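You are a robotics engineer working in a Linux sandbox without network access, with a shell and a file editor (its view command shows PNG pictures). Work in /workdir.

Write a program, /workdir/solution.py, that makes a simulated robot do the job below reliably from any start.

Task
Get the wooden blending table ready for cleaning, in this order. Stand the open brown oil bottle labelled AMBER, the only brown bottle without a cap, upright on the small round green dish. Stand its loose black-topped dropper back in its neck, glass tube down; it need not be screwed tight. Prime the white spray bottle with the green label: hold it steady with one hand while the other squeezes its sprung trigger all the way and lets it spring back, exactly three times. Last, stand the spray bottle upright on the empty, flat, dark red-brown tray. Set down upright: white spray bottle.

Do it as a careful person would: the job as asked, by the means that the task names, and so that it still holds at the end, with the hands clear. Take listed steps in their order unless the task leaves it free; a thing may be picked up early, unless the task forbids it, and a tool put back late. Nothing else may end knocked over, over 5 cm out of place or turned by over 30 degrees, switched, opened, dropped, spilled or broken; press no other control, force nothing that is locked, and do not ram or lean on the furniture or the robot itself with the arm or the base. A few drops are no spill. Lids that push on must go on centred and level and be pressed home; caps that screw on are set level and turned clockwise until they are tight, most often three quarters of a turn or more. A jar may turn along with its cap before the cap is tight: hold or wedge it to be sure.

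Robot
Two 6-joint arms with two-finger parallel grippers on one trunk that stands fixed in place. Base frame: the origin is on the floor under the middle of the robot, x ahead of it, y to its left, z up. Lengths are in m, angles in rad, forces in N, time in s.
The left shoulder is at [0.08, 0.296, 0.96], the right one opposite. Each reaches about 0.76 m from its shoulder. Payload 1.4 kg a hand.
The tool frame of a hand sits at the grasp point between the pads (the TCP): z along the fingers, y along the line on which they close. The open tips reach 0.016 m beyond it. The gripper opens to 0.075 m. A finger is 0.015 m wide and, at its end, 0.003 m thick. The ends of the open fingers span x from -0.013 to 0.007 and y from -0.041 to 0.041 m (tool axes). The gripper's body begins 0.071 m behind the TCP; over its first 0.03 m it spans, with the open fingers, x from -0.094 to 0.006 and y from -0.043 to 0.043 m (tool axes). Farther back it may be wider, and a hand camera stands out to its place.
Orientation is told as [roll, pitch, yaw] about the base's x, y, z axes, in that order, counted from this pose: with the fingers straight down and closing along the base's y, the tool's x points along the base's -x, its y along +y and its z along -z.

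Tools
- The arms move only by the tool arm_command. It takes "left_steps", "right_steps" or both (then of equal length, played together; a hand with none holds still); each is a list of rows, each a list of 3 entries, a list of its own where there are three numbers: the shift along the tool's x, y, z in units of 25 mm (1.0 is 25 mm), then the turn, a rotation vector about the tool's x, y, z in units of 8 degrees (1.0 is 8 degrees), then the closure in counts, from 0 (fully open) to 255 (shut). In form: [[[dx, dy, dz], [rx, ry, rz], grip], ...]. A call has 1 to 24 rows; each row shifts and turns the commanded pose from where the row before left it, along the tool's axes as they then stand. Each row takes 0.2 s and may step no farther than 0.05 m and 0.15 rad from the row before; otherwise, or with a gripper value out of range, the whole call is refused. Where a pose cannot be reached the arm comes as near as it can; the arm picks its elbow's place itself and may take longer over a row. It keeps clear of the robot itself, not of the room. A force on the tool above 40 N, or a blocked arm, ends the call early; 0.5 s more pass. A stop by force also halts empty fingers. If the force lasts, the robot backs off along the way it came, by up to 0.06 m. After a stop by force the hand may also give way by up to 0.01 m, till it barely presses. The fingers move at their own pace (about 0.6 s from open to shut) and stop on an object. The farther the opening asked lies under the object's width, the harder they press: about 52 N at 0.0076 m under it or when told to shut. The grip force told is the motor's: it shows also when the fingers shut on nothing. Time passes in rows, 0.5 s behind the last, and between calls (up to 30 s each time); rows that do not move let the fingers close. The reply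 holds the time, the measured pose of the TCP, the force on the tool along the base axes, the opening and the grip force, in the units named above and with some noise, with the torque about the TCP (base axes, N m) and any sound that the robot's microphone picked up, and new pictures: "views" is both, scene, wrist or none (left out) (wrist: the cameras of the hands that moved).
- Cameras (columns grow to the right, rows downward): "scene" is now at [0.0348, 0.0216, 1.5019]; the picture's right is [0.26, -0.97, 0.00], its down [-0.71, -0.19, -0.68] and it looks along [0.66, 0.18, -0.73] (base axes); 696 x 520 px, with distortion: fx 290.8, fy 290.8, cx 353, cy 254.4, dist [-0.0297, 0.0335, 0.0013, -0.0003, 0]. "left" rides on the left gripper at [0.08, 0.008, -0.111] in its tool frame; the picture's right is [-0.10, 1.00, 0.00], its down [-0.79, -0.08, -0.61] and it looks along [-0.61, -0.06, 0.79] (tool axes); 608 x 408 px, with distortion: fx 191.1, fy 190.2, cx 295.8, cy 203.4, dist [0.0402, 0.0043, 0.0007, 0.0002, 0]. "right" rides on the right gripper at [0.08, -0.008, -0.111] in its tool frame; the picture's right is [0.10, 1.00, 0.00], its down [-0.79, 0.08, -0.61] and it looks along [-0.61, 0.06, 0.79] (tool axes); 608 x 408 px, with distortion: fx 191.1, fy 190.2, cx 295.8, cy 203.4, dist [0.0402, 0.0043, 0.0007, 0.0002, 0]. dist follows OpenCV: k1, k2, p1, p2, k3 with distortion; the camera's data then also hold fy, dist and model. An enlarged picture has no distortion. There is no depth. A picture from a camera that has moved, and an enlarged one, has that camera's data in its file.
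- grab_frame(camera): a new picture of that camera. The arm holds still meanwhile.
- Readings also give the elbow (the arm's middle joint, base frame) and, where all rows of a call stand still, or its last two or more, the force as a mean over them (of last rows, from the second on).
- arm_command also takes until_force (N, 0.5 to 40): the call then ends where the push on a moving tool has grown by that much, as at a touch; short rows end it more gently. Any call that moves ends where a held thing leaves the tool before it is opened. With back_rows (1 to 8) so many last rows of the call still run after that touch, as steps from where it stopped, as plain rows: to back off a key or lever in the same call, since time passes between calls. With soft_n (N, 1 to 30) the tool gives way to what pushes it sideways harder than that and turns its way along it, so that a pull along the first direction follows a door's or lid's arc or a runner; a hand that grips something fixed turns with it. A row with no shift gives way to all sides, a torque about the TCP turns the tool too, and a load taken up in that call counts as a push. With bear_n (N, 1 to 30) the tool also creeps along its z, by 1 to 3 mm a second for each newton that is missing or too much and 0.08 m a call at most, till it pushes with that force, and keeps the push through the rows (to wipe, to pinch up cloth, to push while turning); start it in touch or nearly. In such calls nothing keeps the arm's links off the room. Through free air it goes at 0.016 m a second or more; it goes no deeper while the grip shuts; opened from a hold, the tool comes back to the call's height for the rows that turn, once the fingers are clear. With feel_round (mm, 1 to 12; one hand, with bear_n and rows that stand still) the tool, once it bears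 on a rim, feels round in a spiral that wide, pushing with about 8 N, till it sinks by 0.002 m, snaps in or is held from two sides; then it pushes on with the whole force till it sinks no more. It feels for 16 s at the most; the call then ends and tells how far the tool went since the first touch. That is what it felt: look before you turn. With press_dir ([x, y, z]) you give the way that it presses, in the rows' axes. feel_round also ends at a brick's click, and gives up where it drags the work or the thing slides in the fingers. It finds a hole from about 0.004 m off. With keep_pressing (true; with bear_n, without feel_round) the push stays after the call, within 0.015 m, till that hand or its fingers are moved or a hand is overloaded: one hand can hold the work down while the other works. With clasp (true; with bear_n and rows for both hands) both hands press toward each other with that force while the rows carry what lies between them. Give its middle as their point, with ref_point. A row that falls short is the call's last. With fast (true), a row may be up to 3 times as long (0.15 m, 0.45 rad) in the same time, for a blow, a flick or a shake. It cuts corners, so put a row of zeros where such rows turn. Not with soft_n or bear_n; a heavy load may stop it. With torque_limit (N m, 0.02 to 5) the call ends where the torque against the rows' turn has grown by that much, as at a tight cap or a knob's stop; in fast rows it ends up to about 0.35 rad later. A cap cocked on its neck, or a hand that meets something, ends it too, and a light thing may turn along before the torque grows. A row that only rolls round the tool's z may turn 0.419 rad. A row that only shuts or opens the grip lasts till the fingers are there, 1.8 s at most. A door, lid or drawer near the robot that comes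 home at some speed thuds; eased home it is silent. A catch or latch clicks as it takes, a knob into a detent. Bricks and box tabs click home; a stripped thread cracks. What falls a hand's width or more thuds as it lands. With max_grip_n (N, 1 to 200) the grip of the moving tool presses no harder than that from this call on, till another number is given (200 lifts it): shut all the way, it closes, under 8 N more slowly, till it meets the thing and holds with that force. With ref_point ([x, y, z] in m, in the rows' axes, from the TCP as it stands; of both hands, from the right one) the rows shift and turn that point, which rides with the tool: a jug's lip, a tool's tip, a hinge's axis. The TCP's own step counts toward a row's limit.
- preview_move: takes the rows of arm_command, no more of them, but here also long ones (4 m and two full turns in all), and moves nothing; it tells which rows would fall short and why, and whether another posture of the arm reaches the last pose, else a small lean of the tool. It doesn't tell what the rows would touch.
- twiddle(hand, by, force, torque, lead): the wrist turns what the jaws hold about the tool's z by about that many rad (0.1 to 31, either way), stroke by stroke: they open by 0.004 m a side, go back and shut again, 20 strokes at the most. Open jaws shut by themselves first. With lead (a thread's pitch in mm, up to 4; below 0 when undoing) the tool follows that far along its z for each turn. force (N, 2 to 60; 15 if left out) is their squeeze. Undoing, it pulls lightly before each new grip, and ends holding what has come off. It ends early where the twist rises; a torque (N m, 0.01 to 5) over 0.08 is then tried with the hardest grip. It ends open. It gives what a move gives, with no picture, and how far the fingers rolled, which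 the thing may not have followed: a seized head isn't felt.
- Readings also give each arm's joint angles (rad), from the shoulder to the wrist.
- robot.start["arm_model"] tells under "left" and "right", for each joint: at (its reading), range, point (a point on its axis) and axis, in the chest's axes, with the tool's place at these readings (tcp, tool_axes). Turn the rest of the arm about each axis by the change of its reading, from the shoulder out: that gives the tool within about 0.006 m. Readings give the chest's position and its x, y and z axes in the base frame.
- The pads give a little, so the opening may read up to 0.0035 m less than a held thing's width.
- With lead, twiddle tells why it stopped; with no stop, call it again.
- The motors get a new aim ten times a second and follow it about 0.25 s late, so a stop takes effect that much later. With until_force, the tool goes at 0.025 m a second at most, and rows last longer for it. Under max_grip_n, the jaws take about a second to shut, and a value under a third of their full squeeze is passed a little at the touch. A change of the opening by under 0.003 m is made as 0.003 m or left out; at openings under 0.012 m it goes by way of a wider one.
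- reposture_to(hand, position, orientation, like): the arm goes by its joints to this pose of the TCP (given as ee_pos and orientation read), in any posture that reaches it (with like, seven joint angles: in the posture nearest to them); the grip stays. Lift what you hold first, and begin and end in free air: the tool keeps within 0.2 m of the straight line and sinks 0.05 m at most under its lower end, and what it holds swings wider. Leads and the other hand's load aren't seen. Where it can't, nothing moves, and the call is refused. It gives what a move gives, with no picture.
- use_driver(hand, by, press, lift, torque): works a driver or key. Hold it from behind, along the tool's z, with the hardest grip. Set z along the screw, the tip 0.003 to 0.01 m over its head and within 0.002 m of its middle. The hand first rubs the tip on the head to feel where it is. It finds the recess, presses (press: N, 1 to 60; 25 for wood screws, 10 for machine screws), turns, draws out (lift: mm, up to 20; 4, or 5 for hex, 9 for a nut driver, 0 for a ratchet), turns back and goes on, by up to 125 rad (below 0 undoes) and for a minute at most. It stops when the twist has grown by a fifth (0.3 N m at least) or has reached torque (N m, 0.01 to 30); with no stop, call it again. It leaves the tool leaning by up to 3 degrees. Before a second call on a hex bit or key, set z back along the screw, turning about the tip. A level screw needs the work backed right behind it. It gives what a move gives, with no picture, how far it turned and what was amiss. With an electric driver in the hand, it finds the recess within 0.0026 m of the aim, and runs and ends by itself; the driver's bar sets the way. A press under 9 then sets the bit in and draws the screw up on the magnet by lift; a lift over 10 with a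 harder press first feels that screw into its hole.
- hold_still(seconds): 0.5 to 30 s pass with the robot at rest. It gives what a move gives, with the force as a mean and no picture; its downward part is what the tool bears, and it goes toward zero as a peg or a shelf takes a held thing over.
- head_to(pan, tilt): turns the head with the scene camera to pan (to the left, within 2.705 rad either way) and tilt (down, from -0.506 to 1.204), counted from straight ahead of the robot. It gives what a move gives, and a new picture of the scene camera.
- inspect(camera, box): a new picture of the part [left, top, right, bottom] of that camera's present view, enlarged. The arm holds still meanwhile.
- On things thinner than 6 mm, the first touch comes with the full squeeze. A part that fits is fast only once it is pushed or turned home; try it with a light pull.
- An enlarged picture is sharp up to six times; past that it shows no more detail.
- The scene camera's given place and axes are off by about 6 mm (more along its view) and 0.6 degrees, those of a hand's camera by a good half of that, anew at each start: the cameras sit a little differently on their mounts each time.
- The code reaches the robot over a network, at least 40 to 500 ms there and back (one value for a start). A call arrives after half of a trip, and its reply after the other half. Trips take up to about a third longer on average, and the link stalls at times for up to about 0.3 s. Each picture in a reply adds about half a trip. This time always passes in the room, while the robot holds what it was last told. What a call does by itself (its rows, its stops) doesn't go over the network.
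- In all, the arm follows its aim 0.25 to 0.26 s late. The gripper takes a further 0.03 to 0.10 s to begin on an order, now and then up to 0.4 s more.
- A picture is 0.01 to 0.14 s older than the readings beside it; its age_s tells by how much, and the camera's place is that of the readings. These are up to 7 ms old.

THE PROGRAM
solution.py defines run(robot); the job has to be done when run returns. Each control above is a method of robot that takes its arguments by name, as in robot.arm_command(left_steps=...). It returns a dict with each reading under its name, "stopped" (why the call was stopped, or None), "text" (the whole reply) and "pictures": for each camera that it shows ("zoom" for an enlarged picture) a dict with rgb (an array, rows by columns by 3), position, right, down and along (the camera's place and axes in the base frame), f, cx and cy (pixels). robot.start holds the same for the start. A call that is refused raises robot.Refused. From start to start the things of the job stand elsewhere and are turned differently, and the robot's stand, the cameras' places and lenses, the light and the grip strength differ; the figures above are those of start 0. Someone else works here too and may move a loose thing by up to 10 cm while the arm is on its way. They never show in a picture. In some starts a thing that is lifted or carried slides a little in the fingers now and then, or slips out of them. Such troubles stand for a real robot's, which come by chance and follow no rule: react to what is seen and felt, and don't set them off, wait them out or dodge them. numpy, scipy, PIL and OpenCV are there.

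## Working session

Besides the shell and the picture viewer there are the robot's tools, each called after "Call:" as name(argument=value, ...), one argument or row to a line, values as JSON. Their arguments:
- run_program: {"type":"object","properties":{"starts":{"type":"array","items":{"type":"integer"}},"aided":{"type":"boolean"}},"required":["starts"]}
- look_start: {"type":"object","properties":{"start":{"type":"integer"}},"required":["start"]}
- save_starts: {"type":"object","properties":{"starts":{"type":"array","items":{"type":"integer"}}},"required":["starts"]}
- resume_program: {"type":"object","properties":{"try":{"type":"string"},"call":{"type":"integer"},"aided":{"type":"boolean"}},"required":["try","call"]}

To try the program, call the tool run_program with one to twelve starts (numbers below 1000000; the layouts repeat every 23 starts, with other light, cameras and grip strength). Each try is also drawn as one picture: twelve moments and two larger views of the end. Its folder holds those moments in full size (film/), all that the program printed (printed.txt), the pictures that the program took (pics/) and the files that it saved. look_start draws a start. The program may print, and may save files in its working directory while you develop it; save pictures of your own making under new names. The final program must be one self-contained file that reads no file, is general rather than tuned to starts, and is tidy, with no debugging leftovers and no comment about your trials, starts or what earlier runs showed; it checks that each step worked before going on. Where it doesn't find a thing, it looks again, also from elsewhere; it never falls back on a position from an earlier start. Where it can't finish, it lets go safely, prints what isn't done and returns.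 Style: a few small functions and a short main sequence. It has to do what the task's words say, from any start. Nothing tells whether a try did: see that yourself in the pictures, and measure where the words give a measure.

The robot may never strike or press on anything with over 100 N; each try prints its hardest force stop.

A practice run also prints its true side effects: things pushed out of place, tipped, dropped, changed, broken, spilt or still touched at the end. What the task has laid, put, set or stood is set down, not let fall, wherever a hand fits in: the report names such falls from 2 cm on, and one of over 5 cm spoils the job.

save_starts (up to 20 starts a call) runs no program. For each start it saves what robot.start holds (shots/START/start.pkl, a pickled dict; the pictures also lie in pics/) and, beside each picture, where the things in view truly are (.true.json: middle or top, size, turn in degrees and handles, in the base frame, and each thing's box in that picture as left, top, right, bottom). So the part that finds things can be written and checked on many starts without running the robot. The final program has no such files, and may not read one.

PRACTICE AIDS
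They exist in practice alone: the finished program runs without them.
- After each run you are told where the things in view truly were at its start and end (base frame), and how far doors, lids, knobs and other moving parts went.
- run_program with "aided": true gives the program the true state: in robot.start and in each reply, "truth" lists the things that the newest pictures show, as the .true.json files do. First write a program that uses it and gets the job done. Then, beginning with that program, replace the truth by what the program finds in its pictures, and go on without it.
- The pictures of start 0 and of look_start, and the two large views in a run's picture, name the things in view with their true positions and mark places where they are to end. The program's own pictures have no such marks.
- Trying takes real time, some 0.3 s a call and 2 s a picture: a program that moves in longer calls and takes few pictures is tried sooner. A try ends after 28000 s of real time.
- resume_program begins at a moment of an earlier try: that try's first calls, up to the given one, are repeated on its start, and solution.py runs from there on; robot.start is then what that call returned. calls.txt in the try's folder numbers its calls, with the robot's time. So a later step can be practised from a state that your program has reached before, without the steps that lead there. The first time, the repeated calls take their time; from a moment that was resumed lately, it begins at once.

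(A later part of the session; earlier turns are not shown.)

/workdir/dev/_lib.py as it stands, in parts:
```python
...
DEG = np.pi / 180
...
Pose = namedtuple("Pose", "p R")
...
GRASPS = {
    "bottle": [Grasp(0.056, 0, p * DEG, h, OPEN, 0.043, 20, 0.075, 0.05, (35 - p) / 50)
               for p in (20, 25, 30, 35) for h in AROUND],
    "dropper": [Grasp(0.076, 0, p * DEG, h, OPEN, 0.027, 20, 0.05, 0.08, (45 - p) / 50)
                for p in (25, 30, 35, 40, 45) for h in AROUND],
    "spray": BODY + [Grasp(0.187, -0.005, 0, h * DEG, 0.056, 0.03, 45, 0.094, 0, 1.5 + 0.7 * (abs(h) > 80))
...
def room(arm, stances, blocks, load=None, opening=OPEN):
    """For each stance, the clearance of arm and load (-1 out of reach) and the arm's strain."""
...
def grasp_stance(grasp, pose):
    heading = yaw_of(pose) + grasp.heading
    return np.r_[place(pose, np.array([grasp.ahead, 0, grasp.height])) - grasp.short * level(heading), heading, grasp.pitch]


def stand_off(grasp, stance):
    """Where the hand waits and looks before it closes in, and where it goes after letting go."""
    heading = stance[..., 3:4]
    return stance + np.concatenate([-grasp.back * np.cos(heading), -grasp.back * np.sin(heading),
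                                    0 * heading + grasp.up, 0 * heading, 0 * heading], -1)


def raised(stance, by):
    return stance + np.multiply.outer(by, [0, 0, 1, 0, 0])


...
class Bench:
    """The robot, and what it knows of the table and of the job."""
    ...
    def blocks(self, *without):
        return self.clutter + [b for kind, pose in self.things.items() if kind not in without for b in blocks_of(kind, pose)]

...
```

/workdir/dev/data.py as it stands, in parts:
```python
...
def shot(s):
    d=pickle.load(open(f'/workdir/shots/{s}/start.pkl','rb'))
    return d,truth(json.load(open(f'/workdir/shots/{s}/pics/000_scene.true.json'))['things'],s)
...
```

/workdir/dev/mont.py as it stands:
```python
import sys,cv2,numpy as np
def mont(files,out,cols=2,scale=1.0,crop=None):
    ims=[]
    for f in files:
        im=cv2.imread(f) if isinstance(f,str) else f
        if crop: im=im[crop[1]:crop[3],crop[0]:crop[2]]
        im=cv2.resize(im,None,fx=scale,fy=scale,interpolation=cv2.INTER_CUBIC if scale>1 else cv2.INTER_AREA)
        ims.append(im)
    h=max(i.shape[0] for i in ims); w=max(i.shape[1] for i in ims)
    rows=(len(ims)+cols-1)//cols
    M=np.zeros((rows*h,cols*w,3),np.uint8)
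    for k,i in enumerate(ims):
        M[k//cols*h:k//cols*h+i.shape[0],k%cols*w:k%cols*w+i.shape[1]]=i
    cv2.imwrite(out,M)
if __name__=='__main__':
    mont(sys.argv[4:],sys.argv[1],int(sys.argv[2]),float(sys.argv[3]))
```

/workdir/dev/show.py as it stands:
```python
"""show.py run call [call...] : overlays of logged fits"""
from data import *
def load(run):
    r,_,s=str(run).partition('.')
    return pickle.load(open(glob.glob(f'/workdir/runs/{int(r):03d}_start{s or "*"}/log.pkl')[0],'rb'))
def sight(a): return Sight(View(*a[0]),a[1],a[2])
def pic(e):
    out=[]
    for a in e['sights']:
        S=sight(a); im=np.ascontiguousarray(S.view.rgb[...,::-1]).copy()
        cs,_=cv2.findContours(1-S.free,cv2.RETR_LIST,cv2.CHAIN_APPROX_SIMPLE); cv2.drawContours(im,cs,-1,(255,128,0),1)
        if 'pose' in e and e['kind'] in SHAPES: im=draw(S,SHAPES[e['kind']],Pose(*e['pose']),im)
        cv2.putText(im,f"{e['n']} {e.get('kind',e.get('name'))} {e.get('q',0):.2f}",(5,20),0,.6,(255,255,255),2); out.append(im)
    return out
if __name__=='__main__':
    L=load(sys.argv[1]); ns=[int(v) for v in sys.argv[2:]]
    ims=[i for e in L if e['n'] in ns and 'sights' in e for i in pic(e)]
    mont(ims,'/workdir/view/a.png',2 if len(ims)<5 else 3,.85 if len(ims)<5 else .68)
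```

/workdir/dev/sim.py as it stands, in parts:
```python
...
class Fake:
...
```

```bash
cd /workdir && grep -n -E "PLAN|SETBACK|SURVEY|GAUGE|shut|fit bottle|TEXT" runs/032_start65/log.txt | sed -n 1,70p | cut -c1-190; cat dev/v8.py dev/sh2.py dev/q1.py
```

```text
8:#8 t9 SURVEY unseen [] gone [] fallen [] edge 0.375 clutter 23
15:#11 t9   fit bottle q0.84 -guess [-14.5  -2.9  12.1] -true [-18.4   3.   11.7] lean 0.0/0
16:#11 t9   fit bottle q0.84 -guess [-14.5  -2.9  12.1] -true [-18.4   3.   11.7] lean 0.0/0
17:#11 t9   fit bottle q0.84 -guess [-14.5  -2.9  12.1] -true [-18.4   3.   11.7] lean 0.0/0
24:#13 t9 GAUGE [ 10.2   0.5 -10.5]
30:#19 t14 SURVEY unseen [] gone [] fallen [] edge 0.38 clutter 23
31:#19 t14 PLAN bottle -> dish left z0.056 p25 h350->350 [0.692 0.143] [0.577 0.164]
35:#36 t37 shut left 0.0419 20.2 shift [-3.4 -0.4 -0.8] turn [-0.7  1.8  0.9]
36:#41 t40   fit bottle q0.10 -guess [ -5.6 -13.6 -10.2] -true [-13.3 -11.3  19.9] lean 1.2/1
37:#44 t44   fit bottle q0.13 -guess [ -7.2 -14.6   5.6] -true [-13.7 -13.2  40.7] lean 1.0/1
38:#47 t46   fit bottle q0.20 -guess [-0.6  6.2  4.4] -true [-8.   6.2 39.2] lean 1.9/1
40:#49 t47 SETBACK the dish has been moved
43:#60 t56 SURVEY unseen [] gone ['bottle'] fallen [] edge 0.38 clutter 23
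44:#62 t56   fit bottle q0.13 -guess [ -4.4 -12.2   5.9] -true [-10.7 -11.2  39.8] lean 0.4/1
46:#64 t59 SETBACK the dish has been moved
49:#75 t68 SURVEY unseen [] gone ['bottle'] fallen [] edge 0.38 clutter 23
50:#77 t68   fit bottle q0.23 -guess [ -1.    1.8 -15. ] -true [-6.6  2.7 19.8] lean 0.6/1
52:#79 t71 SETBACK the dish has been moved
55:#89 t80 SURVEY unseen [] gone ['bottle'] fallen [] edge 0.38 clutter 23
56:#91 t80   fit bottle q0.23 -guess [1.1 4.4 5.7] -true [-6.6  3.2 40.7] lean 1.2/1
57:#92 t82 TEXT crash None
59:#93 t82 SETBACK the dish has been moved
67:#107 t90 SURVEY unseen ['dish'] gone ['bottle', 'dish'] fallen [] edge 0.38 clutter 23
68:#109 t90   fit bottle q0.23 -guess [2.6 3.7 5.7] -true [-2.8  3.4 40.6] lean 0.3/2
69:#112 t96   fit bottle q0.16 -guess [-1.   0.5  5.3] -true [-6.2  0.1 40. ] lean 1.9/2
70:#115 t98   fit bottle q0.26 -guess [ -4.    2.3 -16.8] -true [-7.8  3.  17.1] lean 1.1/3
71:#118 t101   fit bottle q0.15 -guess [ -3.4  -9.2 -12.9] -true [ 17.3 -10.4  10.9] lean 1.0/40
77:#125 t104 SURVEY unseen ['dish'] gone ['bottle', 'dish'] fallen [] edge 0.38 clutter 23
78:#127 t104   fit bottle q0.17 -guess [ -7.1  -8.5 -13.8] -true [13.1 -9.   9.2] lean 1.3/40
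79:#130 t108   fit bottle q0.16 -guess [ -5.6  -8.8 -13.3] -true [15.2 -9.  10.8] lean 0.9/40
80:#133 t109   fit bottle q0.14 -guess [ -5.9 -12.4 -15.9] -true [ 14.4 -13.6   8.3] lean 0.6/40
81:#140 t114   fit bottle q0.12 -guess [ -3.5 -10.9  -4.5] -true [ 19.4 -13.3  16.6] lean 3.5/47
83:#145 t122 SETBACK the bottle came to rest too high
85:#152 t127   fit bottle q0.07 -guess [ -8.  -14.1  -0.6] -true [ 19.7 -18.9  17.4] lean 1.8/57
86:#155 t130   fit bottle q0.08 -guess [ -0.8  16.  -30.4] -true [ 27.9  12.1 -14.7] lean 1.1/59
87:#158 t131   fit bottle q0.09 -guess [ -6.9 -15.4   5.3] -true [ 21.1 -21.1  21.2] lean 0.4/59
88:#164 t135   fit bottle q0.09 -guess [ -2.1  18.1 -21.4] -true [25.5 12.3 -4.7] lean 1.1/59
107:#187 t150 SURVEY unseen ['bottle', 'dish'] gone ['bottle', 'dish'] fallen ['fallen bottle'] edge 0.38 clutter 23
108:#187 t150 PLAN spray -> None left z0.065 p20 h-31->-45 [0.43  0.001] [ 0.45 -0.12]
113:#202 t175 shut left 0.0564 44.1 shift [-4.7  3.9 -3.3] turn [-0.6  1.2  1.7]
114:#213 t186 SETBACK the left hand has lost its hold
115:#216 t194 TEXT thud None
116:#217 t195 TEXT thud None
126:#226 t195 SURVEY unseen ['spray', 'bottle', 'dish'] gone ['spray', 'bottle', 'dish'] fallen ['fallen bottle'] edge 0.38 clutter 24
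131:#242 t224 SETBACK the spray is not to be seen
141:#252 t225 SURVEY unseen ['spray', 'bottle', 'dish'] gone ['spray', 'bottle', 'dish'] fallen ['fallen bottle'] edge 0.38 clutter 24
144:#266 t251 SETBACK the spray is not to be seen
154:#276 t252 SURVEY unseen ['spray', 'bottle', 'dish'] gone ['spray', 'bottle', 'dish'] fallen ['fallen bottle'] edge 0.38 clutter 24
157:#290 t278 SETBACK the spray is not to be seen
167:#300 t279 SURVEY unseen ['spray', 'bottle', 'dish'] gone ['spray', 'bottle', 'dish'] fallen ['fallen bottle'] edge 0.38 clutter 24
170:#314 t305 SETBACK the spray is not to be seen
180:#324 t306 SURVEY unseen ['spray', 'bottle', 'dish'] gone ['spray', 'bottle', 'dish'] fallen ['fallen bottle'] edge 0.38 clutter 24
184:#339 t334 SETBACK the spray is not to be seen
194:#349 t335 SURVEY unseen ['spray', 'bottle', 'dish'] gone ['spray', 'bottle', 'dish'] fallen ['fallen bottle'] edge 0.38 clutter 24
197:#363 t360 SETBACK the spray is not to be seen
207:#373 t362 SURVEY unseen ['spray', 'bottle', 'dish'] gone ['spray', 'bottle', 'dish'] fallen ['fallen bottle'] edge 0.38 clutter 24
211:#388 t388 SETBACK the spray is not to be seen
221:#398 t389 SURVEY unseen ['spray', 'bottle', 'dish'] gone ['spray', 'bottle', 'dish'] fallen ['fallen bottle'] edge 0.38 clutter 24
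227:#415 t419 SETBACK the spray is not to be seen
237:#425 t420 SURVEY unseen ['spray', 'bottle', 'dish'] gone ['spray', 'bottle', 'dish'] fallen ['fallen bottle'] edge 0.38 clutter 24
243:#442 t450 SETBACK the spray is not to be seen
253:#452 t451 SURVEY unseen ['spray', 'bottle', 'dish'] gone ['spray', 'bottle', 'dish'] fallen ['fallen bottle'] edge 0.38 clutter 24
260:#470 t481 SETBACK the spray is not to be seen
270:#480 t482 SURVEY unseen ['spray', 'bottle', 'dish'] gone ['spray', 'bottle', 'dish'] fallen ['fallen bottle'] edge 0.38 clutter 24
"""v8.py RUN a b side: command minus reading, relative to call a"""
from show import *
a,b,side=int(sys.argv[2]),int(sys.argv[3]),sys.argv[4]; C=None
for e in load(sys.argv[1]):
    if e['what']=='cmd' and a<=e['n']<=b and e['side']==side:
        r=e['r']; R=Rotation.from_euler('xyz',r[side+'_orientation']).as_matrix()@FINGERS_DOWN; P=Pose(np.array(r[side+'_ee_pos']),R)
        if C is None: C=P
        else:
            for d,w,g in e['rows']: C=Pose(C.p+C.R@np.array(d)*.025,C.R@rot(np.array(w)*8*DEG))
        st=stance_of(P)
        print(e['n'],len(e['rows']),st[:3],(st[3:]/DEG).round(1),'slack',((C.p-P.p)*1000).round(1),(rotvec(P.R.T@C.R)/DEG).round(1),'F',r[side+'_force'],r[side+'_width'])
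"""sh2.py RUN.START:call ... overlays across runs"""
from show import *
ims=[]
for a in sys.argv[1:]:
    r,ns=a.split(':'); L=load(r)
    for n in ns.split(','):
        es=[e for e in L if e['n']==int(n) and 'sights' in e]
        if es: ims+=pic(es[-1])
mont(ims,'/workdir/view/a.png',2 if len(ims)<5 else 3,.85 if len(ims)<5 else .62)
from show import *
for spec in sys.argv[1:]:
    r,ns=spec.split(':'); L=load(r)
    for e in L:
        if e['what']=='cmd' and str(e['n']) in ns.split(','):
            t=e['r']['text']; print(e['n'], [l for l in t.split('\n') if not l.startswith(('left_','right_','chest','head','time'))], e['r'][e['side']+'_joint angles'], e['r'][e['side']+'_elbow'])
```

```bash
cd /workdir && grep -n -E "PLAN|SETBACK|SURVEY|GAUGE" runs/032_start58/log.txt | cut -c1-190; cat dev/sim.py; cat dev/w1.py
```

```text
9:#9 t9 SURVEY unseen [] gone [] fallen [] edge 0.39 clutter 28
25:#14 t9 GAUGE [ 10.8   0.5 -11.1]
31:#20 t15 SURVEY unseen [] gone [] fallen [] edge 0.395 clutter 25
32:#20 t15 PLAN spray -> None right z0.187 p0 h31->15 [ 0.489 -0.064] [ 0.615 -0.09 ]
65:#79 t79 SURVEY unseen [] gone [] fallen [] edge 0.395 clutter 26
66:#79 t79 PLAN spray -> None right z0.187 p0 h32->15 [ 0.624 -0.087] [ 0.555 -0.06 ]
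99:#137 t146 SURVEY unseen [] gone [] fallen [] edge 0.395 clutter 26
100:#137 t146 PLAN spray -> None right z0.187 p0 h29->15 [ 0.545 -0.067] [ 0.615 -0.03 ]
133:#191 t207 SURVEY unseen [] gone [] fallen [] edge 0.395 clutter 24
134:#191 t207 SETBACK there is no way to reach and carry the thing
140:#197 t210 SURVEY unseen [] gone [] fallen [] edge 0.395 clutter 24
141:#197 t210 SETBACK there is no way to reach and carry the thing
147:#203 t213 SURVEY unseen [] gone [] fallen [] edge 0.395 clutter 24
148:#203 t213 SETBACK there is no way to reach and carry the thing
154:#209 t217 SURVEY unseen [] gone [] fallen [] edge 0.395 clutter 24
155:#209 t217 SETBACK there is no way to reach and carry the thing
161:#215 t220 SURVEY unseen [] gone [] fallen [] edge 0.395 clutter 24
162:#215 t220 SETBACK there is no way to reach and carry the thing
168:#221 t223 SURVEY unseen [] gone [] fallen [] edge 0.395 clutter 25
169:#221 t223 SETBACK there is no way to reach and carry the thing
175:#227 t226 SURVEY unseen [] gone [] fallen [] edge 0.395 clutter 24
176:#227 t226 SETBACK there is no way to reach and carry the thing
182:#233 t230 SURVEY unseen [] gone [] fallen [] edge 0.395 clutter 24
183:#233 t230 SETBACK there is no way to reach and carry the thing
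189:#239 t233 SURVEY unseen [] gone [] fallen [] edge 0.395 clutter 24
190:#239 t233 SETBACK there is no way to reach and carry the thing
196:#245 t236 SURVEY unseen [] gone [] fallen [] edge 0.395 clutter 24
"""kinematic dry run of the planning flow: sim.py first last [seeds]"""
from data import *
import _lib as M, time, io, contextlib, os
from multiprocessing import Pool
import warnings; warnings.simplefilter('ignore')
class Fake:
    def __init__(s,start): s.start=start; s.r={k:v for k,v in start.items() if k!='pictures'}; s.r['stopped']=None
    def arm_command(s,**k):
        side='left' if 'left_steps' in k else 'right'; r=s.r=dict(s.r)
        p=np.array(r[side+'_ee_pos']); R=Rotation.from_euler('xyz',r[side+'_orientation']).as_matrix()@FINGERS_DOWN
        for d,t,g in k[side+'_steps']: p=p+R@np.array(d)*.025; R=R@rot(np.array(t)*8*DEG)
        r[side+'_ee_pos']=p; r[side+'_orientation']=Rotation.from_matrix(R@FINGERS_DOWN).as_euler('xyz')
        arm=B.arms[side=='right']; r[side+'_width']=arm.grasp.width if g==255 else OPEN*(1-g/255); return r
def layout(s):
    f=f'/workdir/dev/lay{s}.pkl'
    if not os.path.exists(f):
        d,T=shot(s); T={('bottle' if k=='amber' else k):standing(p,y) for k,(p,y) in T.items()}
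        V=View(d['pictures']['scene']); S=Sight(V,wood_colour(V)[0]); e=front_edge(S)
        pickle.dump(({k:tuple(v) for k,v in T.items()},e,clutter(S,e,T)),open(f,'wb'))
    T,e,c=pickle.load(open(f,'rb')); dx,dy=T['dropper'][0][:2]
    c=[(max(b[0],dx+.15+(.085 if b[1]>dy-.06 else .13)),*b[1:]) for b in c]
    return {k:Pose(*v) for k,v in T.items()},e,c
RAD=dict(bottle=.03,dropper=.03,dish=.045,tray=.095,spray=.06)
def trial(a):
    global B
    s,seed=a; rng=np.random.default_rng(1000*s+seed); T,edge,clut=layout(s); d,_=shot(s); V=View(d['pictures']['scene']); log=[]
    FK=os.environ.get('FALL')
    if FK:
        src=T.pop(FK)
        for _ in range(1000):
            u=rng.random(); q=standing(src.p*u+(1-u)*T['dish'].p+rng.normal(size=3)*.05,rng.uniform(0,6.28))
            balls=np.c_[place(q,LOADS[FALLEN[FK]][:,:3]),LOADS[FALLEN[FK]][:,3]]
            if q.p[0]>edge+.05 and gaps(balls,clut+[b for k in T for b in blocks_of(k,shifted(T[k],.03*UP*(k in('dish','tray'))))]).min()>.003: break
        T[FALLEN[FK]]=q; log.append(f'[{q.p[:2].round(2)} {yaw_of(q)/DEG:.0f}]')
        if FK=='dropper': T['bottle']=shifted(T['dish'],.004*UP)
    elif seed:
        for _ in range(100):
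            k=['bottle','dropper','dish','tray','spray'][rng.integers(5)]; q=shifted(T[k],level(rng.uniform(0,7))*rng.uniform(.04,.1))
            if q.p[0]>edge+RAD[k] and all(apart(q,T[o])>RAD[k]+RAD[o]+.01 for o in T if o!=k) and gaps(np.array([[*q.p[:2],TABLE+.05,RAD[k]]]),clut)[0]>.01 and min(np.hypot(q.p[0]-.08,q.p[1]-y) for y in(.3,-.3))<.68:
                T[k]=q; log.append(f'[{k} moved]'); break
    def hidden(k):
        free=uncovered(V,[place(T['spray'],c) for _,c in SHAPES['spray']])
        return k!='spray' and np.hypot(*T['spray'].p[:2])<np.hypot(*T[k].p[:2]) and sample(free,V.pixels(cloud_of(k,T[k]))).mean()<.55
    def survey(b,kinds=THINGS):
        b.seen={k for k in T if k.split()[-1] in kinds and not hidden(k)}; b.things.update({k:T[k] for k in b.seen}); b.edge,b.clutter=edge,clut
    def init(b,robot):
        global B; B=b; binit(b,robot)
    def carry(b,plan,target=None):
        if plan: log.append(f"{plan.kind}>{target or plan.goal.p[:2].round(2)}:{plan.arm.side[0]}{'n' if plan.grasp.height>.1 else ''}")
        ocarry(b,plan,target); p=b.things[plan.kind]
        T[plan.kind]=Pose(p.p+rng.normal(size=3)*[.003,.003,0]*(target is None),rot(UP*rng.normal()*.03)@p.R)
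    def search(b,k): log.append('search '+k); k=k if k in T else FALLEN[k]; b.things[k]=T[k]
    def stand_up(b,plan,kind,target):
        log.append(f'UP:{plan.arm.side[0]}'); ostand(b,plan,kind,target); del T[plan.kind]; T[kind]=b.things[kind]
        if FK: raise StopIteration
    def lay(b,plan):
        log.append(f'lay>{plan.goal.p[:2].round(2)}:{plan.arm.side[0]}{plan.grasp.pitch/DEG:.0f}'); olay(b,plan); p=plan.goal
        T[plan.kind]=Pose(p.p+rng.normal(size=3)*[.008,.008,0],rot(UP*rng.normal()*.08)@p.R)
    M.stand_up=stand_up; M.lay_nearer=lay
    def prime(b):
        oprime(b)
        if b.strokes==3: log.append('prime')
    def settle(b,*a): b.seated=True
    M.Bench.survey=survey; M.Bench.__init__=init; M.carry=carry; M.search=search; M.settle=settle; M.STEPS[2]=(*M.STEPS[2][:2],prime); M.TURNS=6 if FK else 12
    out=io.StringIO(); t=time.time()
    with contextlib.redirect_stdout(out):
        try: M.run(Fake(d))
        except StopIteration: print('Done.')
    out=out.getvalue().strip().split('\n')
    return out[-1]=='Done.',len([l for l in log if '>' in l]),f"{s}/{seed} {time.time()-t:.0f}s {' '.join(log)} {sorted(set(out[:-1])) or ''} {'' if out[-1]=='Done.' else 'FAIL'}"
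binit=M.Bench.__init__; ocarry=M.carry; ostand=M.stand_up; olay=M.lay_nearer; oprime=M.prime
M.Camera.zoom=M.Camera.find_mount=M.confirm=M.sight_in=M.Load.sight=M.Load.sight_by_head=M.Bench.gauge=lambda *a,**k:None
if __name__=='__main__':
    ss=eval(sys.argv[1]); seeds=eval(sys.argv[2]); R=[]
    with Pool(2) as p:
        for r in p.imap(trial,[(s,k) for s in ss for k in seeds]):
            R.append(r)
            if len(sys.argv)>3 or not r[0] or r[1]>5 or "'" in r[2]: print(r[2],flush=True)
    print('ok',sum(r[0] for r in R),'of',len(R),'mean carries',np.mean([r[1] for r in R]),'neck',np.mean([r[2].count(':ln')+r[2].count(':rn') for r in R]))
"""w1.py RUN.S ... : refit the held dropper with variants; prints lean estimate vs truth"""
from show import *
def tr(e,p): return min(e['truth']['dropper'],key=lambda t:np.linalg.norm(np.array(t['centre'])-p))
shape=SHAPES['dropper']; E=[]
for r in sys.argv[1:]:
    L=load(r); n=0
    for i,e in enumerate(L):
        if e['what']=='fit' and e.get('lines'):
            close=sight(e['sights'][0]); side=sight(e['lines'][0][0]); l=e['lines'][0][1]
            g=Pose(*e['guess']); st=Pose(*e['start']); t=tr(e,g.p); out=f"{r} #{e['n']} true {t['tilt']:2d} sure {l[3].mean():.1f}:"
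            axes=rot(UP*bearing(g.p-close.view.position)); row=[t['tilt']]
            for tx,ty,w in ((.025,.025,1),(.02,.06,1),(.015,.1,1),(.015,.1,2),(.025,.1,2)):
                P,q=fit([close],shape,g,np.array([.004,.004,.02,tx,ty,.001]),st,[(side,(*l[:3],l[3]*w))],axes)
                out+=f" | {lean(P)/DEG:4.1f} q{q:.2f}"; row.append(lean(P)/DEG)
            E.append(row); n+=1
            if r.startswith('30') or max(abs(np.array(row)-row[0]))>2.5: print(out)
            if n>5: break
E=np.array(E); d=E[:,1:]-E[:,:1]; print(len(E),'rms normal',np.sqrt((d[E[:,0]<3]**2).mean(0)),'max',abs(d[E[:,0]<3]).max(0),'tilted',np.sqrt((d[E[:,0]>=3]**2).mean(0)))
```

```bash
cd /workdir/dev && cat show.py data.py ed.py; python sh2.py 32.65:41,44,47,62; python v8.py 32.65 34 49 left; python v8.py 32.65 200 216 left
```

```text
"""show.py run call [call...] : overlays of logged fits"""
from data import *
def load(run):
    r,_,s=str(run).partition('.')
    return pickle.load(open(glob.glob(f'/workdir/runs/{int(r):03d}_start{s or "*"}/log.pkl')[0],'rb'))
def sight(a): return Sight(View(*a[0]),a[1],a[2])
def pic(e):
    out=[]
    for a in e['sights']:
        S=sight(a); im=np.ascontiguousarray(S.view.rgb[...,::-1]).copy()
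        cs,_=cv2.findContours(1-S.free,cv2.RETR_LIST,cv2.CHAIN_APPROX_SIMPLE); cv2.drawContours(im,cs,-1,(255,128,0),1)
        if 'pose' in e and e['kind'] in SHAPES: im=draw(S,SHAPES[e['kind']],Pose(*e['pose']),im)
        cv2.putText(im,f"{e['n']} {e.get('kind',e.get('name'))} {e.get('q',0):.2f}",(5,20),0,.6,(255,255,255),2); out.append(im)
    return out
if __name__=='__main__':
    L=load(sys.argv[1]); ns=[int(v) for v in sys.argv[2:]]
    ims=[i for e in L if e['n'] in ns and 'sights' in e for i in pic(e)]
    mont(ims,'/workdir/view/a.png',2 if len(ims)<5 else 3,.85 if len(ims)<5 else .68)
import pickle,json,sys,glob,numpy as np
sys.path.insert(0,'/workdir/dev')
np.set_printoptions(precision=3,suppress=True,linewidth=170)
from mont import mont
def lib():
    src=''.join(open(f).read() for f in sorted(glob.glob('/workdir/src/*.py')))
    open('/workdir/dev/_lib.py','w').write(src)
lib()
from _lib import *
DROP={3:(.52,.45),9:(.52,.4),13:(.47,.5)}
KEY={'dropper bottle':'amber','card dish':'dish','dropper cap':'dropper','trigger bottle of glass cleaner':'spray','card tray':'tray'}
def truth(things,s=None):
    T={}
    for t in things:
        k=KEY.get(t['name'])
        if k and k not in T and not (k=='dropper' and t['centre'][2]>1.0): T[k]=(np.array([*t['centre'][:2],TABLE]),(t['yaw']+180)*DEG)
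    if 'dropper' not in T and s is not None: T['dropper']=(np.array([*DROP[s%23],TABLE]),0)
    return T
def shot(s):
    d=pickle.load(open(f'/workdir/shots/{s}/start.pkl','rb'))
    return d,truth(json.load(open(f'/workdir/shots/{s}/pics/000_scene.true.json'))['things'],s)
def draw(sight,shape,pose,im=None,col=None):
    im=np.ascontiguousarray(sight.view.rgb[...,::-1]).copy() if im is None else im
    if col is None:
        local,hit,n,sure=edges(sight,shape,pose,2)
        for p,s in zip(sight.view.pixels(place(pose,local)),sure): cv2.circle(im,tuple(np.round(p).astype(int)),1,(0,255,0) if s>.5 else (0,0,255),-1)
    else:
        for _,_,px,_ in outline(sight.view,shape,pose):
            for p in px: cv2.circle(im,tuple(np.round(p).astype(int)),1,col,-1)
    return im
def sub(f,*pairs):
    f='/workdir/'+f; s=open(f).read()
    for a,b in zip(pairs[::2],pairs[1::2]):
        assert a in s,(f,a); s=s.replace(a,b)
    open(f,'w').write(s)
def cut(f,a,b,new):
    f='/workdir/'+f; s=open(f).read(); i=s.index(a); j=s.index(b,i) if b else len(s); open(f,'w').write(s[:i]+new+s[j:])
34 1 [0.699 0.14  0.991] [-10.3  23.3] slack [0. 0. 0.] [0. 0. 0.] F [6.5, -1.5, 1.1] 0.075
35 1 [0.697 0.14  0.992] [-10.3  23.3] slack [0.  0.2 1.6] [ 0.  -0.1 -0.3] F [10.9, -3.2, 1.3] 0.075
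36 1 [0.697 0.141 0.992] [-10.3  23.3] slack [ 0.3 -0.6  1.2] [-0.  -0.1 -0.1] F [5.0, -2.5, -0.1] 0.0419
37 2 [0.695 0.142 0.993] [-10.3  24.3] slack [ 2.6 -1.5 12.4] [-0.  -1.  -0.1] F [-1.4, -0.3, -3.0] 0.0419
38 2 [0.698 0.141 1.01 ] [-10.3  23. ] slack [ 1.9 -1.7  6.4] [-0.  -0.8 -0.1] F [-1.3, 0.3, -2.4] 0.0419
39 2 [0.697 0.14  1.021] [-10.4  23.1] slack [ 1.8 -0.5  5. ] [-0.1 -0.6 -0.2] F [-1.1, -0.3, -2.7] 0.0423
42 5 [0.643 0.152 1.027] [-10.   22.6] slack [-1.9 -2.  -2.2] [-0.   0.3  0.1] F [6.6, -1.3, 0.2] 0.0181
45 5 [0.585 0.16  1.026] [-10.5  22.2] slack [-4.2 -0.8 -8.1] [-0.3  1.5  0.2] F [6.6, -1.7, 1.7] 0.0181
48 1 [0.584 0.16  1.026] [-10.3  22.2] slack [ -6.4   0.5 -14.9] [-0.3  2.8  0.1] F [5.1, -2.0, 2.0] 0.0181
200 2 [0.394 0.018 1.023] [-30.7  18.8] slack [0. 0. 0.] [0. 0. 0.] F [-1.7, 1.7, -2.3] 0.0748
201 5 [0.424 0.002 1.002] [-30.6  19.3] slack [ 0.8 -1.5  0.1] [-0.  -0.5  0.1] F [-3.2, 2.5, 0.8] 0.0748
202 1 [0.424 0.001 1.002] [-30.8  19.1] slack [ 0.5 -0.2 -0.1] [-0.2 -0.3  0.1] F [-3.1, 2.4, -0.5] 0.0564
203 2 [0.424 0.002 1.004] [-30.7  20.4] slack [ 0.2 -1.6 10.2] [-0.1 -1.6 -0.1] F [1.7, -2.7, -2.0] 0.0564
204 2 [0.423 0.001 1.004] [-30.8  20.3] slack [ 1.1 -1.7 20.1] [-0.  -2.8 -0.4] F [2.0, -2.0, -6.6] 0.0564
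205 1 [0.423 0.002 1.005] [-30.8  21. ] slack [ 2.5 -2.8 29.4] [ 0.1 -4.6 -0.7] F [3.8, -3.3, -3.7] 0.0564
206 1 [0.422 0.002 1.005] [-30.6  21. ] slack [ 4.3 -4.2 38.2] [ 0.4 -6.5 -1. ] F [3.0, -2.0, -5.7] 0.0564
207 2 [0.422 0.002 1.006] [-30.8  21. ] slack [ 6.2 -5.4 46.5] [ 0.5 -8.3 -1.3] F [4.5, -3.6, -4.2] 0.0564
208 1 [0.422 0.002 1.006] [-30.8  21. ] slack [ 8.1 -6.5 54.7] [  0.6 -10.1  -1.6] F [1.5, -0.1, -6.6] 0.0564
209 1 [0.423 0.002 1.006] [-30.7  20.8] slack [ 9.6 -7.9 62.5] [  0.9 -11.8  -1.9] F [2.5, -1.9, -7.4] 0.0564
210 1 [0.423 0.002 1.006] [-30.7  20.7] slack [11.  -9.4 70.2] [  1.1 -13.4  -2.3] F [0.5, 1.0, -6.5] 0.0564
211 1 [0.424 0.002 1.008] [-31.   20.3] slack [ 11.5 -10.8  76.6] [  1.  -14.6  -2.7] F [1.0, -2.1, -7.3] 0.0564
212 1 [0.424 0.001 1.01 ] [-31.   19.8] slack [ 11.4 -11.1  81.2] [  0.8 -15.3  -2.9] F [1.6, -1.0, -8.1] 0.0564
213 4 [ 0.431 -0.003  1.064] [-30.7  15.5] slack [ 4.8 -7.3 63.5] [  0.7 -11.6  -2.3] F [0.0, -0.2, -4.8] 0.0503
214 1 [ 0.431 -0.003  1.064] [-30.8  15.4] slack [ 4.8 -7.2 63.2] [  0.7 -11.5  -2.5] F [-1.4, 0.4, -7.5] 0.075
215 11 [0.345 0.046 1.097] [-31.2  15.1] slack [ 2.5 -2.8 60.1] [  0.3 -11.3  -3.5] F [3.3, -2.4, -5.5] 0.075
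216 16 [0.236 0.393 1.15 ] [31.3 35.5] slack [-3.2 -0.   1.5] [-0.1 -0.4  0.2] F [0.5, -0.7, 1.0] 0.075
```

View /workdir/view/a.png

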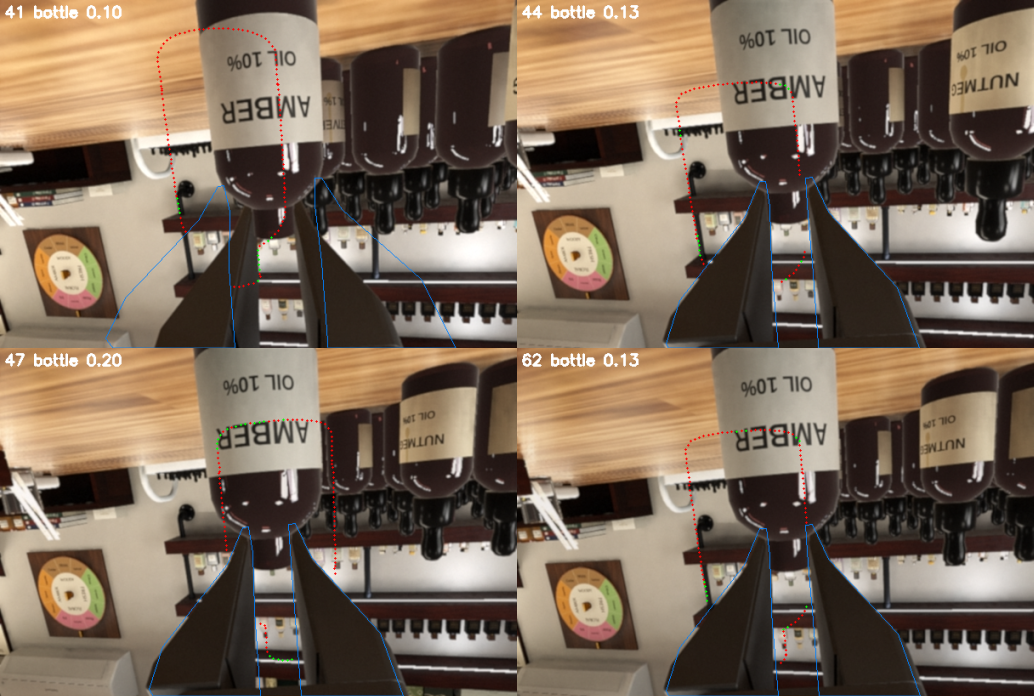

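```bash
cd /workdir/runs/032_start65 && ls; ls film; sed -n 205,220p calls.txt | cut -c1-200; cd /workdir/dev; python q1.py 32.65:212,213,214,215,216 | cut -c1-400; sed -n 104,116p ../runs/032_start65/log.txt | cut -c1-200
```

```text
calls.txt
film
film.png
log.pkl
log.txt
pics
printed.txt
solution.py
00_0s.png
01_34s.png
02_56s.png
03_85s.png
04_116s.png
05_158s.png
06_195s.png
07_266s.png
08_356s.png
09_420s.png
10_451s.png
11_486s.png
205 178.1 s arm_command
206 178.9 s arm_command
207 179.9 s arm_command
208 180.8 s arm_command
209 181.6 s arm_command
210 182.4 s arm_command
211 183.2 s arm_command
212 184.0 s arm_command
213 186.0 s arm_command
214 187.0 s arm_command
215 189.8 s arm_command
216 193.7 s arm_command
217 194.8 s head_to
218 195.1 s inspect
219 196.2 s inspect
220 196.5 s inspect
212 ["left joints allow a turn about the tool's z of: [2.094, -1.92]"] [0.74, 0.024, 0.0, 2.155, -0.258, 1.749, 0.098] [0.08, 0.282, 1.2241]
213 ["left joints allow a turn about the tool's z of: [2.094, -1.92]"] [0.74, -0.021, 0.0, 2.044, -0.176, 1.756, 0.098] [0.071, 0.29, 1.2238]
214 ["left joints allow a turn about the tool's z of: [2.094, -1.92]"] [0.742, -0.021, 0.0, 2.044, -0.178, 1.756, 0.094] [0.071, 0.29, 1.2238]
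215 ["left joints allow a turn about the tool's z of: [2.094, -1.92]"] [0.84, -0.417, 0.0, 2.218, 0.045, 1.852, 0.094] [0.002, 0.365, 1.2009]
216 ["left joints allow a turn about the tool's z of: [2.443, -2.269]", 'heard: thud'] [-0.77, -0.723, 0.0, 1.812, 1.134, 1.246, 0.061] [-0.051, 0.1922, 1.1579]
#185 t150   locate dish q0.00 -guess [0. 0. 0.] -true [ -8075. 404056.  60930.] lean 0.0/10
#186 t150   locate dish q0.03 -guess [0. 0. 0.] -true [ -8287. 404100.  60930.] lean 0.0/10
#187 t150   locate tray q0.73 -guess [-0.3 -0.8 -0. ] -true [-6.2  6.1  0. ] lean 0.0/0 yaw 135/-45
#187 t150 SURVEY unseen ['bottle', 'dish'] gone ['bottle', 'dish'] fallen ['fallen bottle'] edge 0.38 clutter 23
#187 t150 PLAN spray -> None left z0.065 p20 h-31->-45 [0.43  0.001] [ 0.45 -0.12]
#191 t164   locate spray q0.81 -guess [ 0.3  0.2 -0.2] -true [-7.7  5.  -0.4] lean 0.1/0 yaw -31/-31
#193 t164   locate spray q0.46 -guess [ 1.7 -4.9  3.5] -true [-6.2  0.   3.2] lean 0.1/0 yaw -31/-31
#193 t164 HAND left shift [-5.1  4.5 -4.3] turn [-0.6  1.1  1.7]
#198 t168   locate spray q0.48 -guess [-0.4  0.7 -1. ] -true [-8.3  5.6 -1.3] lean 0.1/0 yaw -31/-31
#202 t175 shut left 0.0564 44.1 shift [-4.7  3.9 -3.3] turn [-0.6  1.2  1.7]
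#213 t186 SETBACK the left hand has lost its hold
#216 t194 TEXT thud None
#217 t195 TEXT thud None
```

```bash
cd /workdir/runs/032_start65 && ls pics | sed -n 1,400p | tr '\n' ' ' | cut -c1-100; cd /workdir/dev; python - <<'E'
from show import *
L=load('32.65')
for e in L:
    if 'truth' in e and e['n'] in (198,217,218,219,226):
        print(e['n'], e['what'], e['truth'].get('spray'))
E
python - <<'E'
import cv2
a=[cv2.imread(f'/workdir/runs/032_start65/film/{n}') for n in ('05_158s.png','06_195s.png')]
print([x.shape for x in a])
import numpy as np
cv2.imwrite('/workdir/view/a.png',np.vstack(a))
E
```

```text
000_left.json 000_left.png 000_right.json 000_right.png 000_scene.json 000_scene.png 004_scene.json 
198 locate [{'name': 'trigger bottle of glass cleaner', 'centre': [0.438, -0.004, 1.065], 'size': [0.111, 0.058, 0.27], 'yaw': 149.0, 'tilt': 0, 'foot_top_z': [0.93, 1.2]}]
218 locate [{'name': 'trigger bottle of glass cleaner', 'centre': [0.399, 0.599, 0.027], 'size': [0.111, 0.058, 0.27], 'yaw': 174.0, 'tilt': 91, 'foot_top_z': [-0.005, 0.06]}]
219 locate [{'name': 'trigger bottle of glass cleaner', 'centre': [0.399, 0.599, 0.027], 'size': [0.111, 0.058, 0.27], 'yaw': 174.0, 'tilt': 91, 'foot_top_z': [-0.005, 0.06]}]
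226 locate [{'name': 'trigger bottle of glass cleaner', 'centre': [0.399, 0.599, 0.027], 'size': [0.111, 0.058, 0.27], 'yaw': 174.0, 'tilt': 91, 'foot_top_z': [-0.005, 0.06]}]
226 state [{'name': 'trigger bottle of glass cleaner', 'centre': [0.399, 0.599, 0.027], 'size': [0.111, 0.058, 0.27], 'yaw': 174.0, 'tilt': 91, 'foot_top_z': [-0.005, 0.06]}]
[(400, 640, 3), (400, 640, 3)]
```

View /workdir/view/a.png

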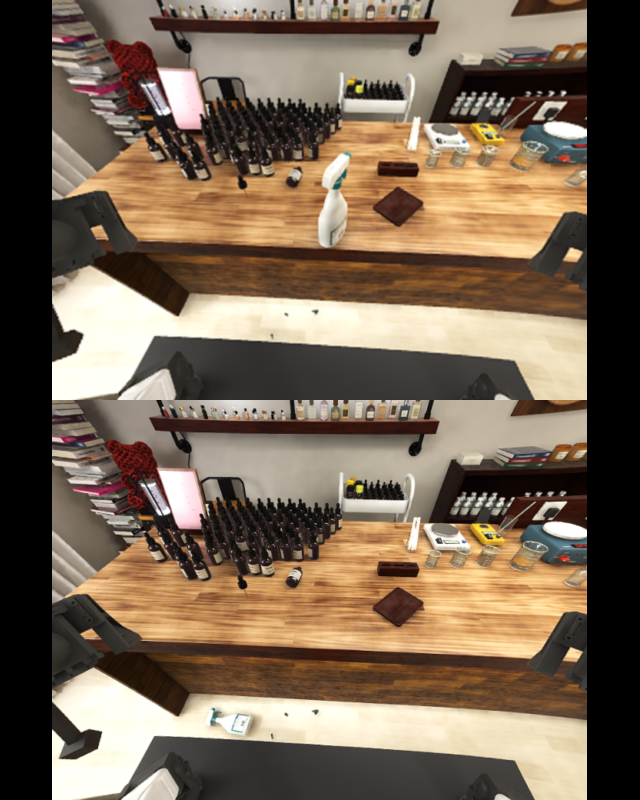

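```bash
cd /workdir && cp solution.py dev/sol_032.py && cat > solution.py <<'E'
import pickle
def run(robot):
    out=[]
    r=robot.grab_frame(camera='scene'); print([t for t in r['truth'] if 'trigger' in t['name']])
    r=robot.inspect(camera='scene', box=[200,150,520,390])
    r=robot.grab_frame(camera='left'); print([t for t in r['truth'] if 'trigger' in t['name']]); print(r['text'])
    r=robot.grab_frame(camera='right')
E
```

```text
(no output)
```

Call:
resume_program(
  try="032_start65",
  call=213,
  aided=true,
)

```text
start 65: the program ran to its end; ended at 187 s after 4 calls; force stops 0; side effects: oil amber tipped; tip dish broken; spray is still touched; picture: runs/033_start65/film.png
truly, at the start (base frame, m): dropper bottle middle [0.698, 0.139, 0.977], turned -122.0 degrees; card dish middle [0.584, 0.16, 0.935], turned -59.0 degrees; dropper cap middle [0.57, 0.3, 0.985], turned -90.0 degrees; trigger bottle of glass cleaner middle [0.438, -0.004, 1.065], turned 149.0 degrees; spray bottle trigger middle [0.47, -0.023, 1.155], turned to -0.0 degrees (shut 0.0, open 20.0); card tray middle [0.561, -0.224, 0.936], turned 135.0 degrees; dropper bottle middle [0.712, 0.257, 0.977], turned -43.0 degrees; dropper bottle middle [0.718, 0.306, 0.977], turned -133.0 degrees; dropper bottle middle [0.718, 0.359, 0.977], turned 72.0 degrees; dropper bottle middle [0.677, 0.501, 0.977], turned -126.0 degrees; dropper cap middle [0.712, 0.257, 1.004], turned -43.0 degrees; dropper cap middle [0.718, 0.306, 1.004], turned -133.0 degrees; dropper cap middle [0.718, 0.359, 1.004], turned 72.0 degrees; blotter stand middle [0.74, -0.25, 0.95], turned -90.0 degrees; dropper cap middle [0.677, 0.501, 1.004], turned -126.0 degrees
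truly, at the end (base frame, m): dropper bottle middle [0.68, 0.144, 0.952], turned -100.0 degrees; card dish middle [8.899, -404.1, -59.995], turned -53.0 degrees; dropper cap middle [0.57, 0.3, 0.985], turned -90.0 degrees; trigger bottle of glass cleaner middle [0.417, 0.009, 1.069], turned 143.0 degrees; spray bottle trigger middle [0.461, -0.015, 1.153], turned to -0.0 degrees (shut 0.0, open 20.0); card tray middle [0.561, -0.224, 0.936], turned 135.0 degrees; dropper cap middle [0.712, 0.257, 1.004], turned -43.0 degrees; dropper bottle middle [0.712, 0.257, 0.977], turned -43.0 degrees; blotter stand middle [0.74, -0.25, 0.95], turned -90.0 degrees; dropper cap middle [0.83, 0.087, 1.004], turned 162.0 degrees; dropper bottle middle [0.83, 0.087, 0.977], turned 162.0 degrees; dropper bottle middle [0.816, 0.149, 0.994], turned -145.0 degrees; dropper cap middle [0.718, 0.306, 1.004], turned -133.0 degrees; dropper bottle middle [0.718, 0.306, 0.977], turned -133.0 degrees; dropper bottle middle [0.816, 0.2, 0.994], turned 146.0 degrees
truly, parts that move: spray bottle trigger turns from 0 (shut) to 20 (open) degrees: -0 at the start, -0 to -0 on the way, -0 at the end
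[{'name': 'trigger bottle of glass cleaner', 'centre': [0.417, 0.009, 1.069], 'size': [0.111, 0.058, 0.27], 'yaw': 143.0, 'tilt': 10, 'foot_top_z': [0.926, 1.213]}, {'name': 'spray bottle trigger', 'centre': [0.461, -0.015, 1.153], 'handles': [[0.466, -0.019, 1.147]], 'moves': 'turns', 'axis': [0.58, 0.81, -0.08], 'pivot': [0.462, -0.013, 1.176], 'now': -0.0, 'shut_open': [0.0, 20.0]}]
[{'name': 'trigger bottle of glass cleaner', 'centre': [0.417, 0.009, 1.069], 'size': [0.111, 0.058, 0.27], 'yaw': 143.0, 'tilt': 10, 'foot_top_z': [0.926, 1.213]}, {'name': 'spray bottle trigger', 'centre': [0.461, -0.015, 1.153], 'handles': [[0.466, -0.019, 1.147]], 'moves': 'turns', 'axis': [0.58, 0.81, -0.08], 'pivot': [0.462, -0.013, 1.176], 'now': -0.0, 'shut_open': [0.0, 20.0]}]
taken
```

```bash
cd /workdir && ls runs/033_start65/pics; python - <<'E'
import cv2,glob,sys
sys.path.insert(0,'dev')
from mont import mont
f=sorted(glob.glob('runs/033_start65/pics/*.png'))
print(f)
ims=[cv2.imread(x) for x in f if 'zoom' in x or 'left' in x][-2:]
mont(ims,'/workdir/view/a.png',2,.9)
E
```

```text
242_scene.json
242_scene.png
243_zoom.json
243_zoom.png
244_left.json
244_left.png
245_right.json
245_right.png
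['runs/033_start65/pics/242_scene.png', 'runs/033_start65/pics/243_zoom.png', 'runs/033_start65/pics/244_left.png', 'runs/033_start65/pics/245_right.png']
```

View /workdir/view/a.png

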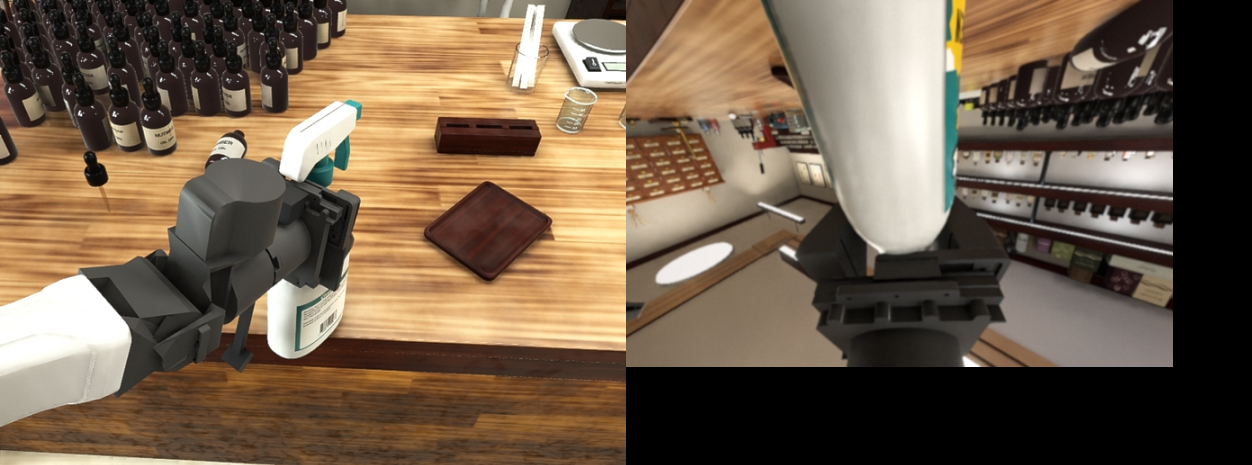

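```bash
cd /workdir/dev && python - <<'E'
from show import *
Q={'bottle':[], 'dropper':[]}
for d in sorted(glob.glob('/workdir/runs/03[12]_*/log.pkl')):
    if 'start65' in d: continue
    for e in pickle.load(open(d,'rb')):
        if e['what']=='fit' and e['kind'] in Q and abs(e['spread'][2]-.02)<1e-6 and not e['lines']:
            Q[e['kind']].append((round(e['q'],2),d.split('/')[3][1:],e['n'],round(1000*(e['pose'][0][2]-e['guess'][0][2]))))
for k,v in Q.items():
    q=np.array([x[0] for x in v]); print(k,len(q),np.percentile(q,[0,1,5,25,50,95])); print(sorted(v)[:8]); print(sorted(v,key=lambda x:x[3])[:12:2])
E
```

```text
bottle 121 [0.4   0.422 0.46  0.6   0.7   0.86 ]
[(0.4, '32_start68', 112, 1), (0.42, '32_start67', 111, 2), (0.43, '31_start45', 110, 1), (0.43, '32_start67', 108, 1), (0.45, '31_start46', 128, 1), (0.45, '31_start54', 100, 0), (0.46, '31_start46', 116, 0), (0.48, '31_start46', 133, 1)]
[(0.83, '32_start61', 39, -8), (0.68, '32_start60', 39, -2), (0.84, '32_start62', 49, -2), (0.73, '32_start59', 110, -1), (0.86, '32_start62', 54, -1), (0.68, '32_start64', 46, -1)]
dropper 128 [0.59 0.67 0.74 0.8  0.89 0.98]
[(0.59, '32_start66', 89, 0), (0.67, '32_start61', 295, 1), (0.67, '32_start66', 115, -1), (0.69, '31_start55', 276, 0), (0.72, '32_start60', 96, 1), (0.73, '31_start52', 94, 1), (0.74, '32_start61', 301, 1), (0.74, '32_start66', 110, 0)]
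[(1.0, '31_start51', 171, -1), (0.81, '31_start54', 167, -1), (0.85, '32_start57', 88, -1), (0.91, '32_start68', 165, -1), (0.92, '32_start68', 171, -1), (0.89, '32_start68', 182, -1)]
```

```bash
cd /workdir/dev && cat > p58.py <<'E'
from show import *
import _lib as M
from sim import Fake
L=load(sys.argv[1]); st=[e for e in L if e['what']=='state']
d,_=shot(int(sys.argv[1].split('.')[1])%23)
b=Bench(Fake(d))
for e in [st[int(k)] for k in sys.argv[2:]]:
    b.things={k:Pose(*v) for k,v in e['things'].items()}; b.clutter=e['clutter']; b.edge=e['edge']
    print(e['n'],{k:v.p[:2] for k,v in b.things.items()}, [t['centre'] for t in e['truth']['bottle']][:1])
    print(np.array([(c[0]-.15,c[1]) for c in b.clutter]).T)
    for arm in b.arms:
      rows=[]
      for g in GRASPS['bottle']:
        s=grasp_stance(g,b.things['bottle']); off=stand_off(g,s)
        c,strain=room(arm,np.stack([s,off,(s+off)/2,raised(s,.028)]),b.blocks('bottle'))
        if (c>-1).any() and c[0]>-1: rows.append((round(g.pitch/DEG),round(s[3]/DEG)%360,c.round(3).tolist()))
      print(arm.side,len(rows),sorted(rows,key=lambda r:-min(r[2]))[:5])
E
python p58.py 32.58 1 2 4
```

```text
20 {'spray': array([ 0.489, -0.064]), 'dropper': array([0.577, 0.204]), 'bottle': array([0.714, 0.03 ]), 'dish': array([0.434, 0.08 ]), 'tray': array([ 0.536, -0.226])} [[0.707, 0.025, 0.977]]
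[[ 0.816  0.8    0.8    0.808  0.784  0.768  0.72   0.632  0.64   0.696  0.728  0.776  0.76   0.776  0.76   0.664  0.672  0.672  0.688  0.72   0.744  0.784  0.784
   0.8    0.768]
 [-0.007  0.04   0.096  0.113  0.144  0.168  0.19   0.219  0.24   0.262  0.288  0.312  0.336  0.359  0.383  0.408  0.434  0.456  0.48   0.503  0.527  0.553  0.576
   0.599  0.624]]
left 3 [(20, 330, [0.023, 0.038, 0.048, -1.0]), (20, 340, [0.023, 0.051, 0.048, -1.0]), (20, 350, [0.023, 0.033, 0.041, -1.0])]
right 0 []
79 {'spray': array([ 0.624, -0.087]), 'dropper': array([0.579, 0.205]), 'bottle': array([0.716, 0.031]), 'dish': array([0.435, 0.08 ]), 'tray': array([ 0.538, -0.227])} [[0.707, 0.025, 0.977]]
[[ 0.824  0.816  0.8    0.808  0.808  0.808  0.768  0.72   0.632  0.64   0.696  0.728  0.776  0.768  0.784  0.76   0.672  0.672  0.672  0.688  0.72   0.744  0.784
   0.792  0.808  0.792]
 [-0.016 -0.006  0.04   0.096  0.113  0.144  0.168  0.19   0.219  0.24   0.263  0.288  0.311  0.336  0.359  0.384  0.409  0.433  0.456  0.48   0.503  0.527  0.553
   0.576  0.6    0.622]]
left 3 [(20, 330, [0.023, 0.038, 0.048, -1.0]), (20, 340, [0.023, 0.048, 0.038, -1.0]), (20, 350, [0.016, 0.036, 0.02, -1.0])]
right 0 []
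191 {'spray': array([ 0.609, -0.036]), 'dropper': array([0.578, 0.205]), 'bottle': array([0.715, 0.031]), 'dish': array([0.434, 0.08 ]), 'tray': array([ 0.537, -0.226])} [[0.707, 0.025, 0.977]]
[[0.792 0.808 0.808 0.808 0.768 0.72  0.632 0.64  0.696 0.728 0.776 0.76  0.784 0.76  0.672 0.672 0.672 0.688 0.72  0.744 0.776 0.792 0.808 0.792]
 [0.041 0.096 0.113 0.145 0.168 0.19  0.219 0.24  0.263 0.288 0.312 0.336 0.359 0.384 0.408 0.433 0.456 0.48  0.503 0.527 0.552 0.576 0.6   0.622]]
left 3 [(20, 330, [-0.006, 0.015, 0.006, -1.0]), (20, 340, [-0.014, 0.002, -0.012, -1.0]), (20, 350, [-0.012, -0.014, -0.031, -1.0])]
right 0 []
```

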